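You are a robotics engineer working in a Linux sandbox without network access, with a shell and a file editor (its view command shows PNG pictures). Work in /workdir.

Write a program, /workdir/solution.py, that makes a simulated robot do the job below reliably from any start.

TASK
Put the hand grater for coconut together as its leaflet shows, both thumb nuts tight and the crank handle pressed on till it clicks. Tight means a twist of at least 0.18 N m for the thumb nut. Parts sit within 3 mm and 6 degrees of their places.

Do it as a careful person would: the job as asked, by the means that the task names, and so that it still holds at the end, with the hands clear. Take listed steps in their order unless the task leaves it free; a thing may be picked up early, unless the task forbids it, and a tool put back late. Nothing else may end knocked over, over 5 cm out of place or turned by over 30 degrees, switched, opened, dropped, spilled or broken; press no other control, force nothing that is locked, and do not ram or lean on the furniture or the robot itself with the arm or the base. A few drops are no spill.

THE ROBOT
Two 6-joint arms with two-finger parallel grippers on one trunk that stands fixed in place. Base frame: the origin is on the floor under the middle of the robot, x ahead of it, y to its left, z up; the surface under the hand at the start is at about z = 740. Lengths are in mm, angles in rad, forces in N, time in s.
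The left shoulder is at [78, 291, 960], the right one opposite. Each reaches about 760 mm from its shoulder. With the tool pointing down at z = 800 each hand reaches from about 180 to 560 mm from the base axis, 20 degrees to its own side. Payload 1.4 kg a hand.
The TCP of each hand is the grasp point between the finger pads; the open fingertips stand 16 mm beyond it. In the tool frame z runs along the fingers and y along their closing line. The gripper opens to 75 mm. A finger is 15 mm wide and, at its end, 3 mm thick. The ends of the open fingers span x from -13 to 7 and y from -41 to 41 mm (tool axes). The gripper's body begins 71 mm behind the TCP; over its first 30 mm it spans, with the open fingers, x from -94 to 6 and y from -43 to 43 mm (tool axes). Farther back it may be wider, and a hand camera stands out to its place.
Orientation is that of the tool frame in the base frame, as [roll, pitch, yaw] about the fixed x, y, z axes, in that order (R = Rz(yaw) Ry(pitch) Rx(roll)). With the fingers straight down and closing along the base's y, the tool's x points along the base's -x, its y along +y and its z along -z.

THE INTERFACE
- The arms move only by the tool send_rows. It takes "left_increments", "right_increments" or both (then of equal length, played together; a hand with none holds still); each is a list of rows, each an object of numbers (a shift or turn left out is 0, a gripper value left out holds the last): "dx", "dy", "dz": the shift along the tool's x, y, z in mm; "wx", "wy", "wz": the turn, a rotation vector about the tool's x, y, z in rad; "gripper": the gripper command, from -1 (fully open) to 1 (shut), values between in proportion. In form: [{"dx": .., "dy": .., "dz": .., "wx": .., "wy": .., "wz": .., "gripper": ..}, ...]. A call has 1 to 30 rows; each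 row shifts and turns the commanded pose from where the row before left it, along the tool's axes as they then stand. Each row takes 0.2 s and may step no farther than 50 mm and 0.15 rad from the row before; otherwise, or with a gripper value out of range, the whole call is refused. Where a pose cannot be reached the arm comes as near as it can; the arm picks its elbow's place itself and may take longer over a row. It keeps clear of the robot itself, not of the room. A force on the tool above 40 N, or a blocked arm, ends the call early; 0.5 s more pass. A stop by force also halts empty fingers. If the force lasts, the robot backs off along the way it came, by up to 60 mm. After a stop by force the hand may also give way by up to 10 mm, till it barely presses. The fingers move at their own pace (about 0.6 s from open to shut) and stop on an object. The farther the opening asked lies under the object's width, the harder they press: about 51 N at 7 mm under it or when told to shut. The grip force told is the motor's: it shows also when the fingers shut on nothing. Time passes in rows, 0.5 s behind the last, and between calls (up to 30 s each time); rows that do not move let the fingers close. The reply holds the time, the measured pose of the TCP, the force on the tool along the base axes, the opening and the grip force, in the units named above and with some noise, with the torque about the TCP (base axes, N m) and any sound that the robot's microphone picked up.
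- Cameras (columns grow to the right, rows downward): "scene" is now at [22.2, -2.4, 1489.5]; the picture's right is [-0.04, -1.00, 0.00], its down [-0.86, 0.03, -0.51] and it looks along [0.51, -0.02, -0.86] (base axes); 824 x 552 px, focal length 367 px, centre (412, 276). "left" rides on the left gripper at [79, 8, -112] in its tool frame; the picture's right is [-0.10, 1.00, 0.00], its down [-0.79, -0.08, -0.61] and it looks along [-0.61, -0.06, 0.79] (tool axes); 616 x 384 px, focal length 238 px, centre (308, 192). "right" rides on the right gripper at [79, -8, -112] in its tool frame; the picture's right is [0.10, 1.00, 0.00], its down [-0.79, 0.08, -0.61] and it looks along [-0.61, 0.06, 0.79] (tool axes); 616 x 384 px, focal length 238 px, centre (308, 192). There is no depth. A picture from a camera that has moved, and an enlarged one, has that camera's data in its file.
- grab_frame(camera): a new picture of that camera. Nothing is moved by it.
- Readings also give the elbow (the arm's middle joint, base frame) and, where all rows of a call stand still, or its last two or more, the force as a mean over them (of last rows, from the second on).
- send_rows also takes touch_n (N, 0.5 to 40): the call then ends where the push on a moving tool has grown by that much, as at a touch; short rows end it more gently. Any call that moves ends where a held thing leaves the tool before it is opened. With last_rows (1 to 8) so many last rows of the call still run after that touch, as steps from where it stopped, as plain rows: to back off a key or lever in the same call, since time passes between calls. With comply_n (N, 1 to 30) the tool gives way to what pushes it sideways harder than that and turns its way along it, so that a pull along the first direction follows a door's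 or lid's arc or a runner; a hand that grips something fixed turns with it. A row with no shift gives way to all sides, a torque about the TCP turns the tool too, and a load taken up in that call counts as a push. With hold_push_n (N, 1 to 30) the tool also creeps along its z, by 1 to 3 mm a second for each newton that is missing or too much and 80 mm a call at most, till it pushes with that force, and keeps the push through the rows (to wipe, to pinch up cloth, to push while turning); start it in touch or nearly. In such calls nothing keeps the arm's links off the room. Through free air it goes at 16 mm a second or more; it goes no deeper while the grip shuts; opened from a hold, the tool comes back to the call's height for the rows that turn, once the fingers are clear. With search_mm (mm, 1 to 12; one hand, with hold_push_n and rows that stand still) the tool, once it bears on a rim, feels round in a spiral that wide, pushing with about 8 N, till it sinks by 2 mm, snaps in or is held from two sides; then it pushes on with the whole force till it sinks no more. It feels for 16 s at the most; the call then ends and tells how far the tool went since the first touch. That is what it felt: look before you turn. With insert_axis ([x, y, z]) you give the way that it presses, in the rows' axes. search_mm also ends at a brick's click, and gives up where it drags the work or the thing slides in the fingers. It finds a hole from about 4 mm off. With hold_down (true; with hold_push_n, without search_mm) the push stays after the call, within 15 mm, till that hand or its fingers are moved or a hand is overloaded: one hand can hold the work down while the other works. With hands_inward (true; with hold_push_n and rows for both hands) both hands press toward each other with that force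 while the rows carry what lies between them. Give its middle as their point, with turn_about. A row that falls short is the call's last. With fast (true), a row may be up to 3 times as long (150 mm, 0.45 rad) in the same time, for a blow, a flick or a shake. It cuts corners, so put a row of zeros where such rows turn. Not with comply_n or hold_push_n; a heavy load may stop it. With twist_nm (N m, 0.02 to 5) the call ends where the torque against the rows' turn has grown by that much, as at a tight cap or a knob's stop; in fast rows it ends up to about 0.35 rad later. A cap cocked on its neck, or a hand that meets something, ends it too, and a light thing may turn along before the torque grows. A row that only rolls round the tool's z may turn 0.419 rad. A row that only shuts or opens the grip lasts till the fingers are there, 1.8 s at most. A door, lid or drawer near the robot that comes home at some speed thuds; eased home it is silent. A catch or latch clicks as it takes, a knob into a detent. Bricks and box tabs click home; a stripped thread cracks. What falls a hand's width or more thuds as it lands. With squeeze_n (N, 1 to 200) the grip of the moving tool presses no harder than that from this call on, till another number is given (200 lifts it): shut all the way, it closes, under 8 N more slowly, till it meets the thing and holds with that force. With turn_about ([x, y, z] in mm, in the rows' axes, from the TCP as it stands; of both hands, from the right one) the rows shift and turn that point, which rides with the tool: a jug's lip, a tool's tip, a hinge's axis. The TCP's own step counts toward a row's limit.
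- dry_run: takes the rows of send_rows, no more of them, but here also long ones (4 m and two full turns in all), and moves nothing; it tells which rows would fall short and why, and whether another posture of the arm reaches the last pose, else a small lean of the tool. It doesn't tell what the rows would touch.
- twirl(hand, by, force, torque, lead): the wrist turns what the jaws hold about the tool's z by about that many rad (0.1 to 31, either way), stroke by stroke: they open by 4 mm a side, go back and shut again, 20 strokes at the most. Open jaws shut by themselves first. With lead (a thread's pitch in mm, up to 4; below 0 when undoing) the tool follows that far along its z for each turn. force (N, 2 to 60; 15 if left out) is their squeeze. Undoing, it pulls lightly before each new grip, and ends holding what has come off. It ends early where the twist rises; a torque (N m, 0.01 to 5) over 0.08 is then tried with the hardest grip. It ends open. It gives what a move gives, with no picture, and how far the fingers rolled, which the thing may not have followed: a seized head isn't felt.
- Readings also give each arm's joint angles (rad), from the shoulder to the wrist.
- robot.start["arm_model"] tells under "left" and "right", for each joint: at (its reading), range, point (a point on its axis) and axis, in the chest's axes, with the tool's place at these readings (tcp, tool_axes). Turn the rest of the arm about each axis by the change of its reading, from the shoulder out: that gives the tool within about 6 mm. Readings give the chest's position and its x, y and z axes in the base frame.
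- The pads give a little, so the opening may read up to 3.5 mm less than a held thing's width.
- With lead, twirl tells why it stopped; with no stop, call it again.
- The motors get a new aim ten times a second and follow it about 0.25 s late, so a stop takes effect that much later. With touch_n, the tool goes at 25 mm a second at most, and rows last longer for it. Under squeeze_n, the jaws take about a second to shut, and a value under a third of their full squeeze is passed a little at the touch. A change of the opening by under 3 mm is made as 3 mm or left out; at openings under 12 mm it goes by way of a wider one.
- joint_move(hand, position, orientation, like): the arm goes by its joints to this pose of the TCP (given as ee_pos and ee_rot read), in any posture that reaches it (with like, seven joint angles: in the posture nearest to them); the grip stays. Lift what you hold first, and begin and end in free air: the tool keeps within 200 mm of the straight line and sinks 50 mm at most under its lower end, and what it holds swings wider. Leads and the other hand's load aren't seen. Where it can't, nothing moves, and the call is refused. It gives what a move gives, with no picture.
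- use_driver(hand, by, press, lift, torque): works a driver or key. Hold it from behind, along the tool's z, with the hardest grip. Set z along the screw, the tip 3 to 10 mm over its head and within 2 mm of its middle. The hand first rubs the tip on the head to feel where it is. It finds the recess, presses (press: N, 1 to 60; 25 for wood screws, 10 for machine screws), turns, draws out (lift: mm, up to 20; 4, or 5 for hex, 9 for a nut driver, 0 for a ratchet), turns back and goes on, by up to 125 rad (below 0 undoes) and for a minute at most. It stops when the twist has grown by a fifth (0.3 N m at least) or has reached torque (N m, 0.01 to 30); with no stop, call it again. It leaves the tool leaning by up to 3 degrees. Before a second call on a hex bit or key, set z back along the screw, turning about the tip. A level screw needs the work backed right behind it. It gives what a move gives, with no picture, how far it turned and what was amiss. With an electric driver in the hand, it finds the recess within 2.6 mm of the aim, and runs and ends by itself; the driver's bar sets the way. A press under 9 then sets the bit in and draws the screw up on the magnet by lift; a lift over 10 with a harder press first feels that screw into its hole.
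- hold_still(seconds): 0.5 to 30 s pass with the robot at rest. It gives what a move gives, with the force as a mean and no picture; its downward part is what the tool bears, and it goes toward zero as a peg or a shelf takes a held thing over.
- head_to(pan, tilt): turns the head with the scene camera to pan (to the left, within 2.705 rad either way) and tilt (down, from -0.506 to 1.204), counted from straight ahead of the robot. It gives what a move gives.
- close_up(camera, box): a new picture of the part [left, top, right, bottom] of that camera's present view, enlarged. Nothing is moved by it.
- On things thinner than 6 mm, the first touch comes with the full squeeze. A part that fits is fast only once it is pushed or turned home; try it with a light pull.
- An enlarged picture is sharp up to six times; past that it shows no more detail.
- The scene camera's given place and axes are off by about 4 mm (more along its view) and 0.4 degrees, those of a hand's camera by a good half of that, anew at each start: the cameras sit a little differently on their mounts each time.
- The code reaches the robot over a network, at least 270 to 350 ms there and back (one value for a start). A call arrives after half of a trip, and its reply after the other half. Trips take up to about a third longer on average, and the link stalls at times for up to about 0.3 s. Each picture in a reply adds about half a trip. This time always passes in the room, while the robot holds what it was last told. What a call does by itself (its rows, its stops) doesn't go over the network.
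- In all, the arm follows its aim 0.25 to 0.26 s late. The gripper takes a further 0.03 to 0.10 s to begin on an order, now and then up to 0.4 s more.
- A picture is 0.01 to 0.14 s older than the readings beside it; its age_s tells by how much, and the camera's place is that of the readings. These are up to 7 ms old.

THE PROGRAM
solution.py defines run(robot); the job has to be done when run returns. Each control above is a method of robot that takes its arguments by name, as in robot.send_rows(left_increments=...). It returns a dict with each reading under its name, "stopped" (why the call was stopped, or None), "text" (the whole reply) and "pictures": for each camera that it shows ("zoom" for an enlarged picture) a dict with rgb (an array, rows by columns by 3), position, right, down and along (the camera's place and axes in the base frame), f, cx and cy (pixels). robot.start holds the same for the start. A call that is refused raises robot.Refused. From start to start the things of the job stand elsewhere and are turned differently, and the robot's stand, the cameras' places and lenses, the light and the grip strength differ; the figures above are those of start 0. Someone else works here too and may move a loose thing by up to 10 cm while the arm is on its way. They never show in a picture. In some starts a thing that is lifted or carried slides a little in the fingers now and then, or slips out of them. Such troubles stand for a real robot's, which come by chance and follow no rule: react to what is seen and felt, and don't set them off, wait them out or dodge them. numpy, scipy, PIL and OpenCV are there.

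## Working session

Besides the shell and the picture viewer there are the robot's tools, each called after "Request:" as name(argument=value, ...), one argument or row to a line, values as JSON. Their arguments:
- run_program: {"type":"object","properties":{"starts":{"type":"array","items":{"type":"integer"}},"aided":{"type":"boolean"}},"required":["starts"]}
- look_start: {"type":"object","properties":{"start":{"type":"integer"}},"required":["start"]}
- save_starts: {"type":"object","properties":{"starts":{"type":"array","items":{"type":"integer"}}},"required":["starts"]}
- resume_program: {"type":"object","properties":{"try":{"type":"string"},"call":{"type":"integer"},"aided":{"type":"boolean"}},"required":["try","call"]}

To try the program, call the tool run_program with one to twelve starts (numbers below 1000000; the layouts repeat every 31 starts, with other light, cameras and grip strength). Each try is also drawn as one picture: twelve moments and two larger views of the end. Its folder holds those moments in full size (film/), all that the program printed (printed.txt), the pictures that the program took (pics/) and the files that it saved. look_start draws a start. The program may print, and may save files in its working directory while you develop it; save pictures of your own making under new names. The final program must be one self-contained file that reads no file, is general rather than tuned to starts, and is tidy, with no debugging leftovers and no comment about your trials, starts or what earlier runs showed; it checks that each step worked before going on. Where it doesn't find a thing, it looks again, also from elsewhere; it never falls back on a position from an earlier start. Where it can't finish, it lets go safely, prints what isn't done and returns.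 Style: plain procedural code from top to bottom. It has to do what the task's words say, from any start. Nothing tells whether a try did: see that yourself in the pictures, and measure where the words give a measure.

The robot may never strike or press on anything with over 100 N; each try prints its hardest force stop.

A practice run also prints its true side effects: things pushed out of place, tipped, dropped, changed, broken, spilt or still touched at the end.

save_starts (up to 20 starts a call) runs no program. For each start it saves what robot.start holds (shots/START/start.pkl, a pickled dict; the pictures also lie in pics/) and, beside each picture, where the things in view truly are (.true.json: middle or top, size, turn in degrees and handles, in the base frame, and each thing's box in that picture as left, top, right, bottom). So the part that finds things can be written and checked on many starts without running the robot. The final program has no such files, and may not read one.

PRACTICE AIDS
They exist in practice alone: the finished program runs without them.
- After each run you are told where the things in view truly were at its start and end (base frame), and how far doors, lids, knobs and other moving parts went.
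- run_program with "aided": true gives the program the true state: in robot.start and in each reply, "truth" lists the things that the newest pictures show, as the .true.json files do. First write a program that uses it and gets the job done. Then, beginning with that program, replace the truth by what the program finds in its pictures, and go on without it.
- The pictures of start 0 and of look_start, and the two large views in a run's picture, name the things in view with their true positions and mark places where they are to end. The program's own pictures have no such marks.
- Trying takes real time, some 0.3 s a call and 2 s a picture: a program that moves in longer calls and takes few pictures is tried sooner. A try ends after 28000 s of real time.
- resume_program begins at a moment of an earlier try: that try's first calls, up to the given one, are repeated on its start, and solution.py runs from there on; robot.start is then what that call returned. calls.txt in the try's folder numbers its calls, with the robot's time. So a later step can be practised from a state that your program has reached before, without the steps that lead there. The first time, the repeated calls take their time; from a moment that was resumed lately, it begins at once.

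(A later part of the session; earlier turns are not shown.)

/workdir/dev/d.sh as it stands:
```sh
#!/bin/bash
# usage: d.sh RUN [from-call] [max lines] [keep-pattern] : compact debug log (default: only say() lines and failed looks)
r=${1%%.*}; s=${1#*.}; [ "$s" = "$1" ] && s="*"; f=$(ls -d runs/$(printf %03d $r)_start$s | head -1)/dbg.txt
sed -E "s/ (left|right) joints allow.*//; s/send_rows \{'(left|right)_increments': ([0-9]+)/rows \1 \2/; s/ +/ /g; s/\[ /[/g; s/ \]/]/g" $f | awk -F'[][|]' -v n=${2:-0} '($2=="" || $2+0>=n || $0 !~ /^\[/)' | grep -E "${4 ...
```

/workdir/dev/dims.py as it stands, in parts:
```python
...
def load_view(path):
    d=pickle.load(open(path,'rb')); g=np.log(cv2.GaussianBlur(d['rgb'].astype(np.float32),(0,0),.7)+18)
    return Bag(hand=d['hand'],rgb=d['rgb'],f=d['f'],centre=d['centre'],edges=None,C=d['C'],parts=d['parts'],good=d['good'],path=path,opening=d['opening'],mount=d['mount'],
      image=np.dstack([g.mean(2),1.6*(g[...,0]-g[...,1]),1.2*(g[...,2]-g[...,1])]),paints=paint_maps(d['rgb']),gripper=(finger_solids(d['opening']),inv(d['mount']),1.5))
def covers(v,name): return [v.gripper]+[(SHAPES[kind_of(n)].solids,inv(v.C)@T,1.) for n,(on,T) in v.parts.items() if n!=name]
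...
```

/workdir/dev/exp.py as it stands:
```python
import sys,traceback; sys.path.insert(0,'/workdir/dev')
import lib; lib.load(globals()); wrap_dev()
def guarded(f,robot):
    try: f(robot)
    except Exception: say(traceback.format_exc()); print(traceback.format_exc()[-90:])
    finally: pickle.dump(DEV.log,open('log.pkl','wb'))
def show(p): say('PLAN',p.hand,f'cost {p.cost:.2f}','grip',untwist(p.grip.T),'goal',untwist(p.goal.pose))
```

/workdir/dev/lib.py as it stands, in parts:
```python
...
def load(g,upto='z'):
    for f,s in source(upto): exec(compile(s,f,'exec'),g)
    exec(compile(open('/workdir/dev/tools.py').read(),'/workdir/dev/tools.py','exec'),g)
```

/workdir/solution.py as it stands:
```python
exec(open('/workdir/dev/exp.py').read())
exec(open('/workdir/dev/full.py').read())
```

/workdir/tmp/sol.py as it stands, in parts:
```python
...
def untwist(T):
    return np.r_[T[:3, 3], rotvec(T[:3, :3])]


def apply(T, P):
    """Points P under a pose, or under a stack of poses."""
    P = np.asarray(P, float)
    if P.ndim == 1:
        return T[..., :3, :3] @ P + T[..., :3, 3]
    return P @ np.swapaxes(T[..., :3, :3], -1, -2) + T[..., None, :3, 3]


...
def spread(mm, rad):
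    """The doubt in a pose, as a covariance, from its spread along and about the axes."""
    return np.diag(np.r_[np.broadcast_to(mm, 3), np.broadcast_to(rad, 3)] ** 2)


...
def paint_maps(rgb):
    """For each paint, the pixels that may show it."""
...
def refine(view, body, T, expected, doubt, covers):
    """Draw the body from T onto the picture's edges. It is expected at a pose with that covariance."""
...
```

```bash
cd /workdir; dev/d.sh 33.0 277 22 "."; echo; dev/d.sh 33.1 284 8 "."; echo; dev/d.sh 33.4 292 22 "."; cat dev/ov1.py; ls runs/033_start1/ov | tail
```

```text
[277|486] look left ('hopper', 'frame') ok=True f=238 1.1s corr 1.0mm 0.07deg fra 42/75/100/0.8 hop 360/76/98/0.9 pus 85/71/92/0.8
[277|486] seated hopper [1.12 -1.02 0.99] [0.57 0.03 -0.88]
[277|486] CHECKPOINT 277 hopper
[277|486] TRUTH frame [530.0, -22.0, 812.0] 92.0 | pan [-0.03 -1. 36.] y0 t0 | block [61.03 -0.13 104.] y0 t0 | block [-60.07 -0.9 104.] y-180 t0 | roller [-16.03 -0.44 100.] y-270 t90 | hopper [-0.03 -1. 153.] y-180 t0
[277|486] DONE hopper
[277|486] PLAN nut 1 right 1.33 [-1.22 1.22 20. 1.01 2.44 -0.27] [60. 55. 137. 0. 0. -0.26]
[278|494] rows left 28} pos [198.7 486.1 1027.2] F [0.8 -0.8 -0.6] M [-0.01 -0.02 -0.01] w 65.6 g 0.0 
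[279|498] rows right 14} pos [484.5 -159.6 885.2] F [2. 1.1 -0.5] M [-0.03 0.01 -0.01] w 42.2 g 0.0 
[280|498] look right ('nut 1',) ok=True f=724 1.1s corr 1.1mm 0.46deg fra 43/86/100/0.6 nut1 100/59/91/1.1
[281|500] rows right 4} pos [488.2 -156.4 816.6] F [-0.9 -0.4 1.4] M [0. -0.03 -0.01] w 42.2 g 0.1 
[282|500] look right ('nut 1',) ok=True f=721 1.1s corr 0.9mm 0.35deg fra 34/86/100/0.8 nut1 108/62/99/1.6 nut2 40/83/100/1.4
[283|503] rows right 9} pos [496.7 -163.3 791.8] F [0.3 0. 1.3] M [0.02 0. 0.02] w 42.2 g 0.0 
[284|503] look right ('nut 1',) ok=True f=721 1.1s corr 1.4mm 0.27deg fra 25/85/100/0.8 nut1 102/61/96/1.2 nut2 46/80/100/0.8
[285|507] rows right 12} pos [496. -181.4 761.7] F [0.2 -0.4 -0.6] M [-0.03 0.01 0.03] w 42.2 g 0.0 
[286|509] rows right 1, 'squeeze_n': 200} pos [496.5 -181. 762.] F [0.4 0.5 0.1] M [-0.02 0. -0.03] w 27.2 g 51.1 
[287|510] hold_still {'seconds': 0.5} stops so far: 1, the hardest at 40 N
[288|511] rows right 3} pos [495. -182.8 794.2] F [-0.1 0.7 -0.7] M [0.01 0. -0.01] w 27.2 g 51.2 
[289|511] look right ('nut 1',) ok=False f=724 1.4s corr 0.3mm 0.13deg nut1 62/52/65/3.0!
[289|511] TROUBLE nut 1 the right camera does not find the nut 1
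[290|514] hold_still {'seconds': 0.8} stops so far: 1, the hardest at 40 N
[291|514] look right ('nut 1',) ok=False f=724 1.2s corr 0.0mm 0.01deg nut1 77/41/65/1.9!
[292|515] rows right 1} pos [495. -182.3 794.2] F [-1. -0.3 -0.3] M [0. -0.01 -0.05] w 27.2 g 51.5 

[284|512] look left ('hopper', 'frame') ok=True f=352 1.2s corr 2.1mm 0.42deg fra 56/72/96/1.3 hop 513/65/95/0.5 cra 94/76/96/0.5
[284|512] seated hopper [0.88 -0.59 0.92] [0.42 0.04 0.57]
[284|512] CHECKPOINT 284 hopper
[284|512] TRUTH frame [503.0, 27.0, 812.0] -85.0 | pan [0.09 1. 36.] y180 t0 | block [61.2 -0.34 104.] y180 t0 | block [-60.21 0.25 104.] y0 t0 | roller [17.11 0.51 100.] y-90 t90 | hopper [0. 0. 153.] y181 t0
[284|512] DONE hopper
[284|512] PLAN nut 1 right 1.38 [-1.5 0.87 20. 0.68 2.54 -0.18] [60. 55. 137. 0. 0. -0.26]
[285|519] rows left 27} pos [210.9 459. 1025.9] F [-1.3 -1.6 -0.2] M [-0.03 -0.01 -0.03] w 65.6 g 0.1 
[286|523] rows right 15} pos [483.2 -121.7 884.1] F [-0.6 0. -0.2] M [-0.02 -0.02 0.01] w 41.9 g 0.0 

[292|505] look right ('hopper', 'frame') ok=True f=421 1.3s corr 0.8mm 0.13deg fra 65/66/95/0.9 hop 668/75/100/0.7 pan 28/58/100/1.0 rol 34/86/100/0.6
[292|505] seated hopper [0.31 1.28 0.85] [-0.35 -0.07 0.02]
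[292|505] CHECKPOINT 292 hopper
[292|505] TRUTH frame [551.0, -235.0, 812.0] -90.0 | pan [1. -1. 36.] y178 t0 | block [60. 0. 104.] y180 t0 | block [-59. -1. 104.] y180 t0 | roller [16. -1. 100.] y-90 t90 | hopper [0. -1. 153.] y180 t0
[292|505] DONE hopper
[292|505] PLAN nut 1 right 0.74 [-1. -1.73 21. 1.57 -2.72 -0.] [60. 55. 137. 0. 0. -0.52]
[293|511] rows right 16} pos [325.4 -166.1 884.8] F [-0.5 -1.2 -0.1] M [-0.03 0.02 -0.01] w 42.1 g 0.0 
[294|511] look right ('nut 1',) ok=True f=721 1.3s corr 0.9mm 0.25deg nut1 78/68/78/0.7
[295|513] rows right 3} pos [325.5 -165.4 814.9] F [0.8 0. 0.] M [0.03 0. -0.05] w 42.1 g 0.0 
[296|513] look right ('nut 1',) ok=True f=721 1.0s corr 1.0mm 0.14deg nut1 86/60/83/0.7
[297|516] rows right 9} pos [323.3 -166.2 790.5] F [-0.3 0.1 -0.4] M [0.01 0. 0.01] w 42.1 g 0.1 
[298|516] look right ('nut 1',) ok=False f=721 1.0s corr 0.1mm 0.02deg nut1 92/57/93/0.8!
[298|516] TROUBLE nut 1 the right camera does not find the nut 1
[299|518] rows right 1} pos [323.3 -166.1 790.5] F [0.5 -0.5 -1.] M [0.02 -0.02 0.01] w 42.1 g 0.0 
[300|519] rows right 1} pos [323.3 -166. 790.5] F [-0.3 -0.1 0.7] M [0.02 0. 0.02] w 55.9 g 0.0 
[301|520] rows right 2} pos [321. -166.8 806.4] F [1.1 0.1 -0.3] M [0. -0.03 -0.01] w 55.9 g 0.1 
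[302|523] rows right 7} pos [362.5 -154.8 1002.6] F [1.6 1.9 -0.1] M [0.04 -0.02 0.] w 0.0 g 37.8 
[303|523] look right ('nut 1',) ok=True f=724 0.9s corr 1.4mm 0.13deg fra 137/84/100/0.3 nut1 66/70/100/1.0
[303|523] PLAN nut 1 right 0.77 [-1.73 -1. 21. 0.81 -3.03 -0.] [60. 55. 137. 0. 0. 0.]
[304|525] rows right 5} pos [324.1 -165. 881.2] F [-0.7 -0.4 -0.4] M [-0.02 -0.01 -0.02] w 42.1 g 0.1 
[305|525] look right ('nut 1',) ok=True f=724 1.0s corr 1.1mm 0.20deg nut1 77/66/78/0.8
[306|528] rows right 3} pos [324. -163.3 813.1] F [0.8 1. -0.2] M [-0.01 0. -0.01] w 42.1 g 0.0 
"""python dev/ov1.py RUN n [scale] [names to refit]: overlay of a saved view; refitted parts in magenta"""
exec(open('/workdir/dev/dims.py').read())
run=glob.glob(f'/workdir/runs/{int(sys.argv[1]):03d}_*')[0]; ims=[]
for n in sys.argv[2].split(','):
    v=load_view(f'{run}/ov/{int(n):04d}.pkl'); s=float(sys.argv[3]) if len(sys.argv)>3 else 1.5
    im=cv2.resize(v.rgb,None,fx=s,fy=s,interpolation=cv2.INTER_CUBIC)
    for name,(on,W) in v.parts.items():
        T=inv(v.C)@W; col=(0,255,255); cov=covers(v,name)
        if any(name.startswith(a) for a in sys.argv[4:]):
            f=match(v,SHAPES[kind_of(name)],T,spread(3,.05),cov)
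            if f: d=untwist(inv(T)@f.T); print(n,name,d[:3],d[3:]/DEG,f'q {f.quality:.2f} painted {f.painted:.2f}'); T=f.T; col=(255,0,255)
        for x,y in (edge_points(v,SHAPES[kind_of(name)],T,cov,spacing=5/s).u+.5)*s-.5: cv2.circle(im,(int(round(x)),int(round(y))),1 if s>=2 else 0,col,-1)
    ims.append(im)
sheet(ims,'/workdir/tmp/a.png',min(2,len(ims)))
0299.jpg
0299.pkl
0301.jpg
0301.pkl
0303.jpg
0303.pkl
0305.jpg
0305.pkl
0307.jpg
0307.pkl
```

```bash
cd /workdir; sed -i 's|run=glob.glob(f./workdir/runs/{int(sys.argv\[1\]):03d}_\*.)\[0\]|r_,_,s_=sys.argv[1].partition("."); run=glob.glob(f"/workdir/runs/{int(r_):03d}_start{s_ or chr(42)}")[0]|' dev/ov1.py; python dev/ov1.py 33.0 280,282,284,289 1.2; cat dev/dims.py; dev/d.sh 33.1 286 8 "look|TROU"
```

```text
"""refit part dimensions on saved views (ov/*.pkl)"""
import sys; sys.path.insert(0,'/workdir/dev'); import lib; lib.load(globals())
import glob
def load_view(path):
    d=pickle.load(open(path,'rb')); g=np.log(cv2.GaussianBlur(d['rgb'].astype(np.float32),(0,0),.7)+18)
    return Bag(hand=d['hand'],rgb=d['rgb'],f=d['f'],centre=d['centre'],edges=None,C=d['C'],parts=d['parts'],good=d['good'],path=path,opening=d['opening'],mount=d['mount'],
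      image=np.dstack([g.mean(2),1.6*(g[...,0]-g[...,1]),1.2*(g[...,2]-g[...,1])]),paints=paint_maps(d['rgb']),gripper=(finger_solids(d['opening']),inv(d['mount']),1.5))
def covers(v,name): return [v.gripper]+[(SHAPES[kind_of(n)].solids,inv(v.C)@T,1.) for n,(on,T) in v.parts.items() if n!=name]
def fit_dims(views,name,make,par,steps,rounds=2,doubt=np.diag(np.r_[[1.5]*3,[.01]*3]**2),width=1.):
    Ts=[inv(v.C)@v.parts[name][1] for v in views]; cov=[covers(v,name) for v in views]
    def score(par):
        b=shape(make(**par)); tot=cnt=0
        for v,T,c in zip(views,Ts,cov):
            p=edge_points(v,b,T,c)
            if len(p.u)<12: continue
            o,s=edges_near(v,p,3); tot+=(s*np.exp(-.5*(o/width)**2)).max(1).sum(); cnt+=len(o)
        return tot/cnt
    for r in range(rounds):
        b=shape(make(**par))
        for i,v in enumerate(views):
            f=refine(v,b,Ts[i],Ts[i],doubt,cov[i])
            if f: Ts[i]=f.T
        for k,vals in steps.items():
            sc=[score({**par,k:par[k]+d}) for d in vals]; print(k,[f'{par[k]+d:.1f}:{s:.3f}' for d,s in zip(vals,sc)],flush=True); par[k]+=vals[int(np.argmax(sc))]
    return par,Ts
[287|523] look right ('nut 1',) ok=False f=724 1.1s corr 2.2mm 0.54deg fra 50/86/100/0.4 pus 248/69/100/2.0 nut1 100/55/95/1.4!
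[287|523] TROUBLE nut 1 the right camera does not find the nut 1
[289|529] look right ('nut 1',) ok=True f=721 1.3s corr 1.0mm 0.52deg fra 281/71/99/0.8 rol 42/76/74/0.6 pus 78/81/100/0.8 blo2 20/73/100/0.9 nut1 72/74/72/1.0 nut2 30/62/93/1.0
[291|535] look right ('nut 1',) ok=False f=724 1.0s corr 1.6mm 0.47deg fra 46/85/100/0.3 pus 255/70/100/1.7 nut1 100/55/87/1.3!
[291|535] TROUBLE nut 1 the right camera does not find the nut 1
[293|541] look right ('nut 1',) ok=True f=721 1.1s corr 1.1mm 0.44deg fra 281/73/99/0.9 rol 42/77/76/0.8 pus 78/82/100/1.1 blo2 18/79/100/0.7 nut1 72/73/85/0.9 nut2 30/62/97/0.9
[295|548] look right ('nut 1',) ok=False f=724 1.4s corr 1.7mm 0.37deg fra 46/85/100/0.2 pus 252/70/100/1.5 nut1 100/54/88/1.2!
[295|548] TROUBLE nut 1 the right camera does not find the nut 1
```

View /workdir/tmp/a.png

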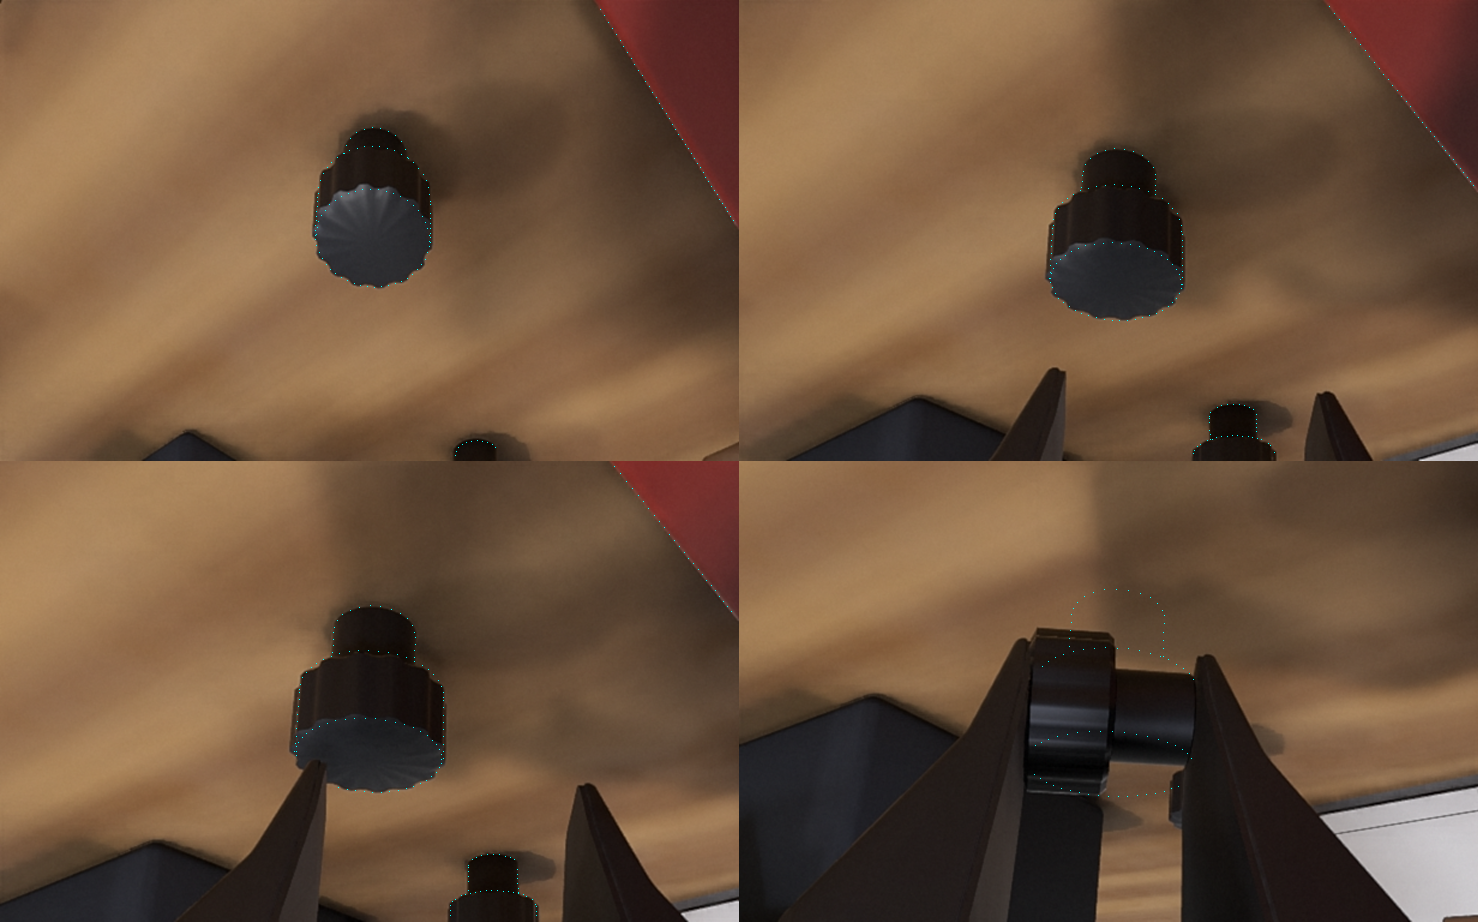

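```bash
cd /workdir; cat > tmp/q1.py <<'E'
exec(open('/workdir/dev/dims.py').read())
for n in (280,282,284,289):
    d=pickle.load(open(f'/workdir/runs/033_start0/ov/{n:04d}.pkl','rb'))
    T=d['C']@inv(d['mount']); N=d['parts']['nut 1'][1]
    print(n,'nut grip pt in tool',apply(inv(T)@N,(0,0,21)),'true-read',T[:3,3]-d['read'][:3,3],'nut',N[:3,3],d['parts']['nut 1'][0])
log=pickle.load(open('/workdir/runs/033_start0/log.pkl','rb'))
for e in log:
    if 279<=e['n']<=289:
        r=e['reply']
        if e['name']=='send_rows': print(e['n'],np.array([[row.get(k,0) for k in ('dx','dy','dz')] for row in e['args']['right_increments']]).sum(0), r['right_ee_pos'])
        for t in r.get('truth') or []:
            if t['name']=='thumb nut': print('   ',e['n'],t['centre'],t['tilt'])
E
python tmp/q1.py
```

```text
280 nut grip pt in tool [ 41.86 -13.95 118.01] true-read [ 0.15 -4.18 -0.85] nut [ 495.15 -187.03  739.96] table
282 nut grip pt in tool [  8.5  -15.31  58.57] true-read [ 0.06 -5.64 -0.45] nut [ 496.19 -187.09  739.92] table
284 nut grip pt in tool [  4.27 -14.89  32.4 ] true-read [-0.67 -4.91 -0.42] nut [ 496.26 -187.25  739.88] table
289 nut grip pt in tool [-0.7  -0.    0.98] true-read [-0.65 -4.96 -0.19] nut [ 494.92 -188.77  772.51] right
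279 [ 53.63 441.17  68.4 ] [484.5, -159.6, 885.2]
    279 [497.0, -184.0, 754.0] 0
    279 [604.0, -231.0, 754.0] 0
    280 [497.0, -184.0, 754.0] 0
    280 [604.0, -231.0, 754.0] 0
281 [39.55  0.21 57.94] [488.2, -156.4, 816.6]
    281 [497.0, -184.0, 754.0] 0
    281 [604.0, -231.0, 754.0] 0
    282 [497.0, -184.0, 754.0] 0
    282 [604.0, -231.0, 754.0] 0
283 [ 0.34  0.67 23.99] [496.7, -163.3, 791.8]
    283 [497.0, -184.0, 754.0] 0
    283 [604.0, -231.0, 754.0] 0
    284 [497.0, -184.0, 754.0] 0
    284 [604.0, -231.0, 754.0] 0
285 [  7.97 -13.91  32.79] [496.0, -181.4, 761.7]
    285 [499.0, -196.0, 753.0] 89
    285 [604.0, -231.0, 754.0] 0
286 [0 0 0] [496.5, -181.0, 762.0]
    286 [505.0, -190.0, 753.0] 88
    286 [604.0, -231.0, 754.0] 0
    287 [505.0, -190.0, 753.0] 88
    287 [604.0, -231.0, 754.0] 0
288 [-20.25  -1.28 -30.77] [495.0, -182.8, 794.2]
    288 [503.0, -191.0, 785.0] 88
    288 [604.0, -231.0, 754.0] 0
    289 [503.0, -191.0, 785.0] 88
    289 [604.0, -231.0, 754.0] 0
```

```bash
cd /workdir; cat > tmp/q2.py <<'E'
import pickle,sys,numpy as np
run,a,b,name=sys.argv[1],int(sys.argv[2]),int(sys.argv[3]),sys.argv[4]
log=pickle.load(open(f'/workdir/runs/{run}/log.pkl','rb'))
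last=None
for e in log:
    if a<=e['n']<=b:
        r=e['reply']; hs=[h for h in('left','right') if h+'_increments' in e['args']]
        tt=[(t['centre'],t.get('yaw'),t['tilt']) for t in r.get('truth') or [] if name in t['name']]
        if hs or tt!=last: print(e['n'],e['name'],*[(len(e['args'][h+'_increments']),r[h+'_ee_pos'],r[h+'_gripper_width']) for h in hs],tt if tt!=last else '',(r.get('stopped') or '')[:70],r.get('heard') or '')
        last=tt
E
python tmp/q2.py 033_start1 207 216 roller; dev/d.sh 33.4 0 30 "TROUBLE|MOVE|PLAN" | head -12;  dev/d.sh 33.0 0 30 "TROUBLE|MOVE|PLAN" | head -8; ls runs/033_start1
```

```text
207 close_up [([352.0, 36.0, 763.0], -177.0, 90)]  
208 send_rows (9, [354.2, 64.6, 783.4], 69.9)   
210 send_rows (10, [354.5, 58.5, 761.7], 69.9)   
211 send_rows (1, [354.0, 58.1, 761.8], 46.1)   
213 send_rows (3, [354.0, 57.8, 801.4], 0.0) [([359.0, 44.0, 763.0], -176.0, 90)] stopped in row 3 (left hand): the held thing left the tool; the comman 
215 send_rows (1, [355.2, 59.1, 801.2], 0.0)   
216 send_rows (1, [354.7, 58.6, 801.9], 13.9) [([361.0, 44.0, 764.0], -176.0, 90)]  
[60|84] PLAN pan right 1.34 [-1.88 63.7 28.32 0. 2.79 0.] [0. 30.41 28.35 -0.14 0. -0.]
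[93|145] TROUBLE pan the right arm stopped: stopped in row 8 (right hand): the held thing left the tool; the commanded pose is now the measured one
[113|185] MOVE block 1 right 0.86 [-0. -12.03 33.35 -2.13 -2.13 -0.19] [340. -60. -2.79]
[134|219] PLAN block 1 right 0.51 [0. 15.88 32.32 2.03 2.03 -0.36] [-60. 0. 82. 0. 0. -0.]
[160|264] PLAN block 2 right 0.66 [-0. -15.88 32.32 -2.03 2.03 0.36] [60. 0. 82. 0. 0. 3.14]
[186|311] PLAN roller right 0.99 [3.93 0. -0.52 3.11 0. -0.41] [0. 0. 100. 0. 0.41 3.11]
[223|379] MOVE hopper right 2.38 [-1.88 0. 35.32 0. 2.79 0.] [380. -40. 0.]
[227|388] TROUBLE hopper the right camera does not find the hopper
[245|425] MOVE hopper right 1.79 [-1.97 0. 35.65 0. 2.97 0.] [380. -40. 0.]
[266|459] PLAN hopper right 1.04 [0. -1.88 35.32 -2.03 2.03 0.36] [0. 0. 128. 0. 0. 3.14]
[292|505] PLAN nut 1 right 0.74 [-1. -1.73 21. 1.57 -2.72 -0.] [60. 55. 137. 0. 0. -0.52]
[298|516] TROUBLE nut 1 the right camera does not find the nut 1
[56|68] PLAN pan left 1.36 [-2. -63.7 29. 0. 3.14 0.] [0. 37.23 31.82 0. 0.41 3.11]
[90|129] TROUBLE pan the left camera does not find the pan
[121|197] MOVE block 1 left 1.18 [-0. -12. 33. 2.22 2.22 0.] [320. 120. -0.35]
[143|235] PLAN block 1 right 0.73 [-0. -15.88 32.32 -2.03 2.03 0.36] [-60. 0. 82. 0. 0. 3.14]
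[170|285] PLAN block 2 left 1.34 [0. 15.73 32. 1.93 1.93 -0.52] [60. 0. 82. 0. 0. 0.]
[201|343] PLAN roller right 1.3 [3.93 0. -0.52 3.11 0. -0.41] [0. 0. 100. 0. 0.41 3.11]
[230|402] PLAN hopper left 1.87 [0. 1.53 34.71 1.82 1.82 -0.66] [0. 0. 128. 0. 0. 0.]
[236|416] TROUBLE hopper the left arm stopped: stopped in row 3 (left hand): the force on the tool passed its limit at 40 N (the readings are from after the stop); the commanded pose is now the measured one
calls.txt
ck100.pkl
ck126.pkl
ck202.pkl
ck257.pkl
ck284.pkl
ck53.pkl
dbg.txt
film
film.png
log.pkl
ov
pics
printed.txt
solution.py
```

```bash
cd /workdir; python tmp/q2.py 033_start4 64 96 pan | cut -c1-200; echo; python tmp/q2.py 033_start0 230 238 hopper| cut -c1-200; echo;  python tmp/q2.py 033_start4 223 230 hopper| cut -c1-200;  dev/d.sh 33.0 84 8 "look|TROU"
```

```text
64 close_up [([345.0, -13.0, 758.0], 84.0, 0)]  
65 send_rows (9, [275.9, -9.3, 793.9], 15.9)   
67 send_rows (10, [277.7, -0.8, 772.6], 15.9)   
68 send_rows (1, [277.8, -0.9, 772.6], 2.4)   
70 send_rows (3, [275.6, -3.7, 802.8], 2.4) [([343.0, -16.0, 787.0], 84.0, 1)]  
72 send_rows (15, [405.0, -237.6, 911.4], 2.4) [([470.0, -238.0, 909.0], 90.0, 8), ([438.0, -615.0, 757.0], -87.0, 0)]  
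73 send_rows (9, [405.3, -237.3, 908.6], 2.4) [([470.0, -236.0, 905.0], 90.0, 7), ([438.0, -615.0, 757.0], -87.0, 0)]  
75 send_rows (10, [410.3, -238.4, 891.7], 2.4) [([475.0, -238.0, 889.0], 90.0, 8), ([438.0, -615.0, 757.0], -87.0, 0)]  
77 send_rows (9, [411.8, -238.7, 892.3], 2.4) [([477.0, -238.0, 890.0], 90.0, 8), ([438.0, -615.0, 757.0], -87.0, 0)]  
79 send_rows (10, [413.9, -237.9, 882.9], 2.4) [([479.0, -238.0, 880.0], 90.0, 8), ([438.0, -615.0, 757.0], -87.0, 0)]  
81 send_rows (12, [423.2, -238.2, 859.7], 2.4) [([488.0, -238.0, 858.0], 90.0, 8), ([438.0, -615.0, 757.0], -87.0, 0)]  
83 send_rows (12, [431.4, -238.4, 835.5], 2.4) [([497.0, -238.0, 833.0], 90.0, 8), ([438.0, -615.0, 757.0], -87.0, 0)]  
85 send_rows (12, [440.4, -237.7, 811.3], 2.4) [([505.0, -238.0, 809.0], 90.0, 8), ([438.0, -615.0, 757.0], -87.0, 0)]  
87 send_rows (12, [451.3, -237.2, 789.3], 2.4) [([517.0, -237.0, 788.0], 90.0, 9), ([438.0, -615.0, 757.0], -87.0, 0)]  
89 send_rows (1, [451.6, -236.6, 789.6], 2.4)   
90 send_rows (1, [452.6, -236.4, 789.8], 12.4) [([518.0, -237.0, 779.0], 90.0, 3), ([438.0, -615.0, 757.0], -87.0, 0)]  
91 send_rows (3, [447.5, -246.2, 815.6], 12.4) [([517.0, -237.0, 779.0], 91.0, 3), ([438.0, -615.0, 757.0], -87.0, 0)]  
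93 send_rows (16, [462.3, -250.3, 834.3], 0.0) [([520.0, -235.0, 779.0], 86.0, 3), ([438.0, -615.0, 757.0], -87.0, 0)] stopped in row 8 (right hand): the held thing left the tool; the comma 
94 send_rows (9, [500.7, -234.6, 834.8], 0.0)   
96 send_rows (11, [517.3, -229.3, 794.0], 0.0)   

230 close_up [([523.0, 172.0, 765.0], -88.0, 0)]  
231 send_rows (25, [198.3, -474.6, 1024.4], 56.0)   
232 send_rows (15, [498.2, 163.5, 900.9], 74.9)   
234 send_rows (3, [498.3, 161.3, 830.0], 74.9)   
236 send_rows (9, [503.4, 161.9, 817.4], 74.9) [([524.0, 172.0, 765.0], -88.0, 0)] stopped in row 3 (left hand): the force on the tool passed its limit a 
237 send_rows (1, [507.0, 160.9, 820.9], 74.9)   
238 send_rows (1, [507.1, 161.3, 820.6], 74.9)   

223 close_up [([538.0, -32.0, 765.0], -172.0, 0)]  
224 send_rows (23, [528.9, -26.5, 906.9], 75.1)   
226 send_rows (4, [530.3, -25.4, 840.2], 75.1) [([464.0, -45.0, 765.0], -172.0, 0)]  
227 close_up [([461.0, -45.0, 765.0], -172.0, 0)]  
228 send_rows (1, [538.1, -22.1, 850.0], 75.1)   
229 send_rows (1, [537.8, -21.5, 850.0], 75.1)   
[84|121] look left ('pan', 'frame') ok=True f=305 1.7s corr 0.4mm 0.06deg fra 392/77/98/1.0 pan 323/68/95/0.3 rol 141/77/58/0.7 pus 172/70/95/0.9
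[86|125] look left ('pan', 'frame') ok=True f=305 2.7s corr 1.8mm 0.19deg fra 347/78/99/1.8 pan 290/66/94/0.6 rol 145/78/81/1.0 pus 120/73/85/1.4
[90|129] look left ('pan', 'frame') ok=False f=305 1.8s corr 2.5mm 0.25deg fra 459/77/96/2.0 pan 244/44/94/3.5! rol 137/76/57/1.0 pus 174/73/95/0.6
[90|129] TROUBLE pan the left camera does not find the pan
[93|140] look right ('pan',) ok=True f=668 1.5s corr 1.7mm 0.25deg fra 583/73/96/0.6 pan 532/69/91/1.2 rol 169/76/99/1.1
[95|146] look right ('pan', 'frame') ok=True f=331 1.9s corr 1.3mm 0.22deg fra 337/80/89/0.8 hop 283/69/100/2.3 pan 346/68/97/1.5 rol 65/71/86/0.5 nut1 52/73/100/1.2 nut2 53/78/100/1.1
[97|149] look right ('pan', 'frame') ok=True f=331 1.4s corr 0.7mm 0.07deg fra 285/81/84/0.7 hop 176/78/81/0.6 pan 343/62/97/1.0 rol 48/71/71/0.7 nut2 27/76/100/0.8
[99|154] look right ('pan', 'frame') ok=True f=325 2.1s corr 0.7mm 0.12deg fra 281/80/84/1.1 hop 170/79/81/0.7 pan 323/67/99/0.7 rol 58/75/64/0.4 nut2 39/75/100/0.8
```

```bash
cd /workdir; dev/d.sh 33.0 232 9 "." | cut -c1-330; cat > tmp/q1.py <<'E'
exec(open('/workdir/dev/dims.py').read())
for n in (233,235):
    d=pickle.load(open(f'/workdir/runs/033_start0/ov/{n:04d}.pkl','rb'))
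    T=d['C']@inv(d['mount']); N=d['parts']['hopper'][1]
    print(n,'pt in tool',apply(inv(T)@N,(0,0,36)),'true-read',T[:3,3]-d['read'][:3,3]); print(T)
    print({k:v[1][:3,3].round() for k,v in d['parts'].items()})
log=pickle.load(open('/workdir/runs/033_start0/log.pkl','rb'))
for e in log:
    if e['n']==236: print(e['reply']['text']); print(np.array([[row.get(k,0) for k in ('dx','dy','dz','wx','wy','wz')] for row in e['args']['left_increments']]))
E
python tmp/q1.py; python dev/ov1.py 33.0 233,235 1.1
```

```text
[232|412] rows left 15} pos [498.2 163.5 900.9] F [0.8 0.9 1.4] M [0.03 0.07 -0.01] w 74.9 g 0.1 
[233|412] look left ('hopper',) ok=True f=469 1.2s corr 1.1mm 0.20deg fra 263/74/100/1.2 hop 485/72/88/2.9 rol 26/60/81/1.0 blo2 120/77/95/0.8
[234|414] rows left 3} pos [498.3 161.3 830.] F [1.1 -0.1 0.3] M [0.03 0.03 0.04] w 74.9 g 0.0 
[235|414] look left ('hopper',) ok=True f=417 1.4s corr 1.0mm 0.23deg fra 192/77/100/0.8 hop 502/69/96/2.8 blo2 27/85/100/1.8
[236|416] rows left 9} pos [503.4 161.9 817.4] F [0.7 -0.5 -0.1] M [0. -0.04 0.01] w 74.9 g 0.0 STOP stopped in row 3 (left hand): the force on the tool passed its limit at 40 N (the readings are from after the stop); th
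[236|416] TROUBLE hopper the left arm stopped: stopped in row 3 (left hand): the force on the tool passed its limit at 40 N (the readings are from after the stop); the commanded pose is now the measured one
[237|417] rows left 1} pos [507. 160.9 820.9] F [-0.2 0.2 -2.] M [-0.03 -0.03 -0.03] w 74.9 g 0.1 
[238|418] rows left 1} pos [507.1 161.3 820.6] F [-0.8 0.2 -0.1] M [-0.01 0. -0.03] w 74.9 g 0.0 
[239|420] hold_still {'seconds': 0.5} stops so far: 1, the hardest at 40 N
233 pt in tool [ 59.01   3.   101.15] true-read [  1.04   4.63 -10.15]
[[ -0.75  -0.04   0.66 499.24]
 [ -0.04   1.     0.01 168.13]
 [ -0.66  -0.01  -0.75 890.75]
 [  0.     0.     0.     1.  ]]
{'hopper': array([522., 170., 740.]), 'pan': array([531., -25., 758.]), 'roller': array([530., -25., 840.]), 'crank': array([ 346., -166.,  753.]), 'block 1': array([532., -84., 822.]), 'block 2': array([528.,  36., 822.]), 'nut 1': array([ 496., -188.,  740.]), 'pusher': array([316., -31., 740.]), 'frame': array([530., -24., 740.]), 'nut 2': array([ 603., -235.,  740.])}
235 pt in tool [12.72  3.72 46.31] true-read [  2.6    4.96 -11.15]
[[ -0.74  -0.04   0.67 500.9 ]
 [ -0.04   1.     0.02 166.26]
 [ -0.67  -0.01  -0.74 818.85]
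 [  0.     0.     0.     1.  ]]
{'hopper': array([522., 170., 740.]), 'pan': array([531., -25., 758.]), 'roller': array([530., -25., 840.]), 'crank': array([ 346., -166.,  753.]), 'block 1': array([532., -84., 822.]), 'block 2': array([528.,  36., 821.]), 'nut 1': array([ 496., -188.,  740.]), 'pusher': array([316., -31., 740.]), 'frame': array([530., -24., 740.]), 'nut 2': array([ 604., -235.,  740.])}
time: 416.2
left_ee_pos: [503.4, 161.9, 817.4]
left_ee_rot: [-3.084, 0.78, -3.062]
left_ft_force: [0.7, -0.5, -0.1]
left_torque: [0.0, -0.04, 0.01]
left_gripper_width: 74.9
left_grasp_force: 0.0
left_joint angles: [0.363, 0.499, 0.0, 2.056, -0.164, 1.822, 0.319]
left_elbow: [197.0, 248.0, 1191.8]
right_ee_pos: [198.4, -474.4, 1024.3]
right_ee_rot: [-3.105, 0.134, 2.302]
right_ft_force: [-0.1, 0.4, 0.6]
right_torque: [0.0, 0.0, 0.03]
right_gripper_width: 56.0
right_grasp_force: 0.0
right_joint angles: [-0.869, -0.131, 0.0, 1.756, 1.381, 1.604, -0.031]
right_elbow: [51.2, -289.1, 1221.8]
left joints allow a turn about the tool's z of: [2.443, -1.745]
chest position: [-0.0, -0.1, 959.9]
chest axes: [[1.0, 0.0, 0.0], [0.0, 1.0, 0.0], [0.0, 0.0, 1.0]]
head pan, tilt: [-0.035, 1.033]
stops so far: 1, the hardest at 40 N
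stopped in row 3 (left hand): the force on the tool passed its limit at 40 N (the readings are from after the stop); the commanded pose is now the measured one
[[  1.52   1.16  21.52  -0.    -0.    -0.  ]
 [  3.56   3.7    5.79   0.01   0.03   0.02]
 [ -6.34  -6.72 -10.99  -0.01  -0.05  -0.04]
 [  5.58   5.73   9.03   0.01   0.04   0.03]
 [ -4.35  -4.58  -7.44  -0.01  -0.04  -0.02]
 [  3.43   3.54   5.62   0.01   0.03   0.02]
 [ -2.32  -2.43  -3.92  -0.    -0.02  -0.01]
 [  1.31   1.36   2.17   0.     0.01   0.01]
 [ -0.39  -0.41  -0.65  -0.    -0.    -0.  ]]
```

View /workdir/tmp/a.png

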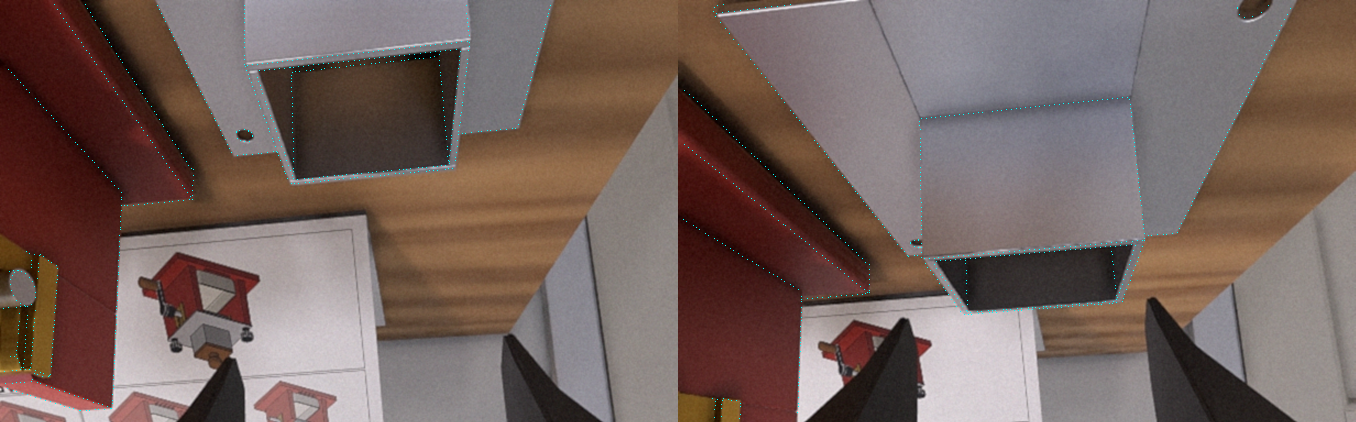

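```bash
cd /workdir; cat > tmp/q3.py <<'E'
exec(open('/workdir/dev/dims.py').read())
def small(v,s):
    if s>=1: return v
    rgb=cv2.resize(v.rgb,None,fx=s,fy=s,interpolation=cv2.INTER_AREA); g=np.log(cv2.GaussianBlur(rgb.astype(np.float32),(0,0),.7)+18)
    return Bag(**{**vars(v),'rgb':rgb,'f':v.f*s,'centre':(v.centre+.5)*s-.5,'edges':None,'paints':paint_maps(rgb),'image':np.dstack([g.mean(2),1.6*(g[...,0]-g[...,1]),1.2*(g[...,2]-g[...,1])])})
rows=[]
for run,lo in (('033_start0',279),('033_start1',286),('033_start4',293),('022_start0',0),('023_start0',0),('030_start0',0)):
    fs=[f for f in sorted(glob.glob(f'/workdir/runs/{run}/ov/*.pkl')) if int(f[-8:-4])>=lo]
    c=0
    for f in fs[::2]:
        try: v=load_view(f)
        except Exception as e: continue
        for name in('nut 1',):
            if name not in v.parts: continue
            T=inv(v.C)@v.parts[name][1]; z=norm(T[:3,3])
            if v.f/z<2.8 or c>5: continue
            out=[]
            for fin in (9,3.,2.4,2.,1.6,1.3):
                w=small(v,fin*z/v.f); fit=refine(w,SHAPES['nut'],T,T,spread((1,1,1),.01),covers(w,name))
                out.append(f'{fit.count}/{fit.quality:.2f}/{fit.painted:.2f} {norm(untwist(inv(T)@fit.T)[:3]):.1f}' if fit else '-')
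            c+=1; print(run,f[-8:-4],v.parts[name][0],f'{v.f/z:.1f}',*out,sep=' | ')
E
python tmp/q3.py
```

```text
033_start0 | 0280 | table | 2.9 | 101/0.57/0.91 0.1 | 101/0.57/0.91 0.1 | 98/0.63/0.92 0.3 | 95/0.69/0.92 0.1 | 80/0.75/0.94 0.1 | 65/0.77/0.91 0.2
033_start0 | 0284 | table | 4.1 | 102/0.62/0.97 1.1 | 100/0.68/1.00 0.9 | 90/0.69/0.98 0.8 | 79/0.71/0.99 0.5 | 63/0.79/0.98 0.3 | 53/0.81/1.00 0.3
033_start0 | 0291 | right | 4.9 | 76/0.35/0.55 0.7 | 73/0.34/0.55 0.8 | 67/0.42/0.55 0.9 | 59/0.47/0.54 1.1 | 48/0.46/0.54 0.7 | 40/0.35/0.53 0.7
033_start0 | 0296 | right | 4.9 | 76/0.32/0.54 0.6 | 72/0.39/0.56 1.1 | 66/0.43/0.55 1.0 | 60/0.45/0.55 1.1 | 47/0.44/0.55 0.8 | 40/0.36/0.53 0.7
033_start0 | 0300 | right | 4.9 | 76/0.35/0.55 0.5 | 71/0.40/0.54 1.0 | 67/0.43/0.57 1.0 | 59/0.47/0.54 0.9 | 47/0.49/0.53 0.8 | 40/0.40/0.53 0.7
033_start0 | 0304 | right | 4.9 | 76/0.43/0.61 0.8 | 72/0.36/0.62 0.7 | 68/0.39/0.62 0.4 | 59/0.45/0.61 1.2 | 48/0.45/0.65 0.4 | 41/0.36/0.61 0.3
033_start1 | 0287 | table | 2.9 | 101/0.56/0.95 1.2 | 101/0.56/0.95 1.2 | 98/0.64/0.97 1.0 | 94/0.67/0.98 0.8 | 81/0.73/0.99 0.7 | 66/0.76/1.00 0.6
033_start1 | 0291 | table | 3.0 | 100/0.55/0.86 1.3 | 100/0.55/0.86 1.3 | 97/0.63/0.90 1.0 | 93/0.67/0.94 0.8 | 81/0.73/0.94 0.5 | 66/0.76/0.94 0.4
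033_start1 | 0295 | table | 3.0 | 100/0.54/0.88 1.1 | 100/0.54/0.88 1.1 | 97/0.61/0.91 0.9 | 94/0.67/0.94 0.8 | 80/0.72/0.94 0.6 | 67/0.76/0.96 0.4
033_start1 | 0299 | table | 2.9 | 100/0.55/0.89 1.0 | 100/0.55/0.89 1.0 | 98/0.63/0.93 0.8 | 95/0.68/0.96 0.6 | 81/0.73/0.98 0.4 | 66/0.75/0.97 0.3
033_start1 | 0303 | table | 3.0 | 100/0.54/0.96 1.1 | 100/0.54/0.96 1.1 | 98/0.62/0.96 0.8 | 96/0.68/0.97 0.7 | 82/0.72/0.99 0.4 | 66/0.78/1.00 0.3
033_start1 | 0307 | table | 2.9 | 100/0.56/0.91 1.1 | 100/0.56/0.91 1.1 | 98/0.62/0.95 1.0 | 93/0.67/0.97 0.7 | 80/0.73/0.97 0.5 | 67/0.77/1.00 0.3
033_start4 | 0298 | table | 4.0 | 92/0.57/0.92 0.4 | 88/0.67/0.94 0.5 | 87/0.74/0.95 0.5 | 81/0.77/0.91 0.5 | 65/0.81/0.94 0.6 | 51/0.84/0.94 0.7
033_start4 | 0316 | table | 3.6 | 87/0.61/0.87 0.1 | 85/0.67/0.88 0.1 | 83/0.74/0.88 0.1 | 78/0.79/0.90 0.1 | 63/0.83/0.92 0.2 | 51/0.82/0.90 0.2
033_start4 | 0327 | table | 3.6 | 86/0.58/0.92 0.2 | 84/0.65/0.93 0.1 | 82/0.72/0.93 0.2 | 77/0.78/0.95 0.2 | 62/0.79/0.95 0.4 | 51/0.82/0.92 0.3
033_start4 | 0338 | table | 3.6 | 86/0.58/0.94 0.1 | 84/0.65/0.93 0.1 | 82/0.72/0.94 0.1 | 77/0.78/0.97 0.2 | 62/0.81/1.00 0.2 | 51/0.84/1.00 0.3
033_start4 | 0349 | table | 3.6 | 87/0.60/0.98 0.4 | 85/0.66/0.98 0.2 | 83/0.72/0.98 0.1 | 78/0.77/1.00 0.0 | 62/0.79/1.00 0.1 | 51/0.82/1.00 0.2
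030_start0 | 0400 | frame | 3.5 | - | - | - | - | - | -
030_start0 | 0407 | frame | 3.2 | - | - | - | - | - | -
```

```bash
cd /workdir; cat dev/offline.py; cat tmp/p1.py; cat dev/lib.py dev/build.py
```

```text
import sys; sys.path.insert(0,'/workdir/dev'); import lib; lib.load(globals())
import glob
def things_of(s):
    th={}
    for f in glob.glob(f'/workdir/shots/{s}/pics/*.true.json'):
        for t in json.load(open(f))['things']: th[(t['name'],tuple(t.get('centre',())))]=t
    return list(th.values())
class Fake:
    Refused=ValueError
    def __init__(s,k): s.start=pickle.load(open(f'/workdir/shots/{k}/start.pkl','rb'))
def setup(k):
    begin(Fake(k)); th=things_of(k); from_truth(th); ground_from_truth(th)
def label_image(view):
    """paint index per pixel by painter's order; -1 none"""
    lab=np.full(view.rgb.shape[:2],-1,np.int16); items=[]
    for n,p in now.parts.items():
        T=inv(camera(view.hand))@where(n)
        for s in p.shape.solids:
            C=apply(T,s.corners)
            if C[:,2].min()>20: items.append((norm(C.mean(0)),C,PAINTS.index(s.paint)+10*NAMES.index(n)))
    for s in view.gripper[0]: items.append((0,apply(view.gripper[1],s.corners),-2))
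    for d,C,k in sorted(items,key=lambda i:-i[0]): cv2.fillConvexPoly(lab,cv2.convexHull(np.int32(np.clip(project(view,C),-5000,5000)*8)),int(k),shift=3)
    return lab
exec(open('/workdir/dev/offline.py').read())
def say(*a): pass
def move(name,plan): note(name,'table',plan.goal.T,spread(.1,.001))
def virtual(name,goals):
    s=''
    for _ in range(5):
        t=time.time(); p=choose(name,goals())
        if p:
            G=p.goal; note(name,'frame',inv(where('frame'))@G.T,spread(.1,.001)); return s+f'{p.hand[0]}{p.cost:.1f}'
        p=relay(name,goals())
        if not p:
            g0=now.ground; s+='<way>'
            try: make_way(name,goals)
            except Trouble: return s+'FAIL'
            s+='g' if g0 is not now.ground else ''; continue
        s+=f'({p.hand[0]}{p.cost:.0f})'; note(name,'table',p.goal.T,spread(.1,.001))
    return s+'FAIL'
for k in map(int,sys.argv[1].split(',')):
    t0=time.time()
    if len(sys.argv)>2:
        exec(open('/workdir/dev/sv.py').read()); say=lambda *a:0
        r=SV(k); restore(r,f'tmp/ck{1000+k}.pkl'); views=pickle.load(open(f'tmp/views{k}.pkl','rb'))
        for v in views: v.joints=joints(inv(ARM_BASE[v.hand])@v.read)
        now.failed=[]
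        if missing(): continue
        map_table(views)
    else: setup(k)
    s=f'{k:2d} '+virtual('pan',pan_goals); p=nudge_plan(); s+=' nudge '+(f'{p.hand[0]}{p.cost:.1f}' if p else 'FAIL'); note('pan','frame',pan_home(),spread(.1,.001))
    for n,g in (('block 1',block_goals),('block 2',block_goals),('roller',roller_goals),('hopper',hopper_goals),('nut 1',nut_goals),('nut 2',nut_goals),('crank',crank_goals),('pusher',pusher_goals)):
        if n=='crank' and pusher_in_way(crank_side()):
            p=set_down_plan('pusher',spots('pusher',crank_zone(crank_side()))); s+=' aside' if p else ' asideFAIL'
            if p: note('pusher','table',p.goal.T,spread(.1,.001))
        v=virtual(n,g); s+=f' {n[:2]} '+v
        if 'nut' in n and 'FAIL' not in v:
            p=stroke_plan(where('frame')@pose((*relative(n)[:2,3],NUT_TIGHT)),obstacles([n])); s+=f' [{p.hand[0]}{p.first-p.last}]' if p else ' [FAIL]'
    print(s,'%.0fs'%(time.time()-t0),flush=True)
"""dev loader: exec the modules into the caller's globals"""
import glob,sys,pickle,json,time
sys.path.insert(0,'/workdir/dev')
def source(upto='z'):
    return [(f,open(f).read()) for f in sorted(glob.glob('/workdir/src/m*.py')) if f.split('/')[-1][:len(upto)]<=upto]
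def load(g,upto='z'):
    for f,s in source(upto): exec(compile(s,f,'exec'),g)
    exec(compile(open('/workdir/dev/tools.py').read(),'/workdir/dev/tools.py','exec'),g)
"""python dev/build.py dev  -> solution.py execs the sources with logging;  python dev/build.py -> tidy single file"""
import sys,glob,re,ast
if sys.argv[1:]==['dev']:
    open('/workdir/solution.py','w').write("exec(open('/workdir/dev/exp.py').read())\nexec(open('/workdir/dev/full.py').read())\n"); sys.exit()
src='\n\n\n'.join(open(f).read().strip('\n') for f in sorted(glob.glob('/workdir/src/m*.py')))+'\n'
lines=src.split('\n'); drop=set()
def is_say(n): return isinstance(n,ast.Expr) and isinstance(n.value,ast.Call) and getattr(n.value.func,'id','')=='say'
for n in ast.walk(ast.parse(src)):
    if is_say(n) or isinstance(n,ast.If) and not n.orelse and all(map(is_say,n.body)): drop|=set(range(n.lineno-1,n.end_lineno))
out='\n'.join(l for i,l in enumerate(lines) if i not in drop); ast.parse(out); assert 'say(' not in out
open(sys.argv[1] if sys.argv[1:] else '/workdir/solution.py','w').write(out); print(len(out.split('\n')),'lines')
```

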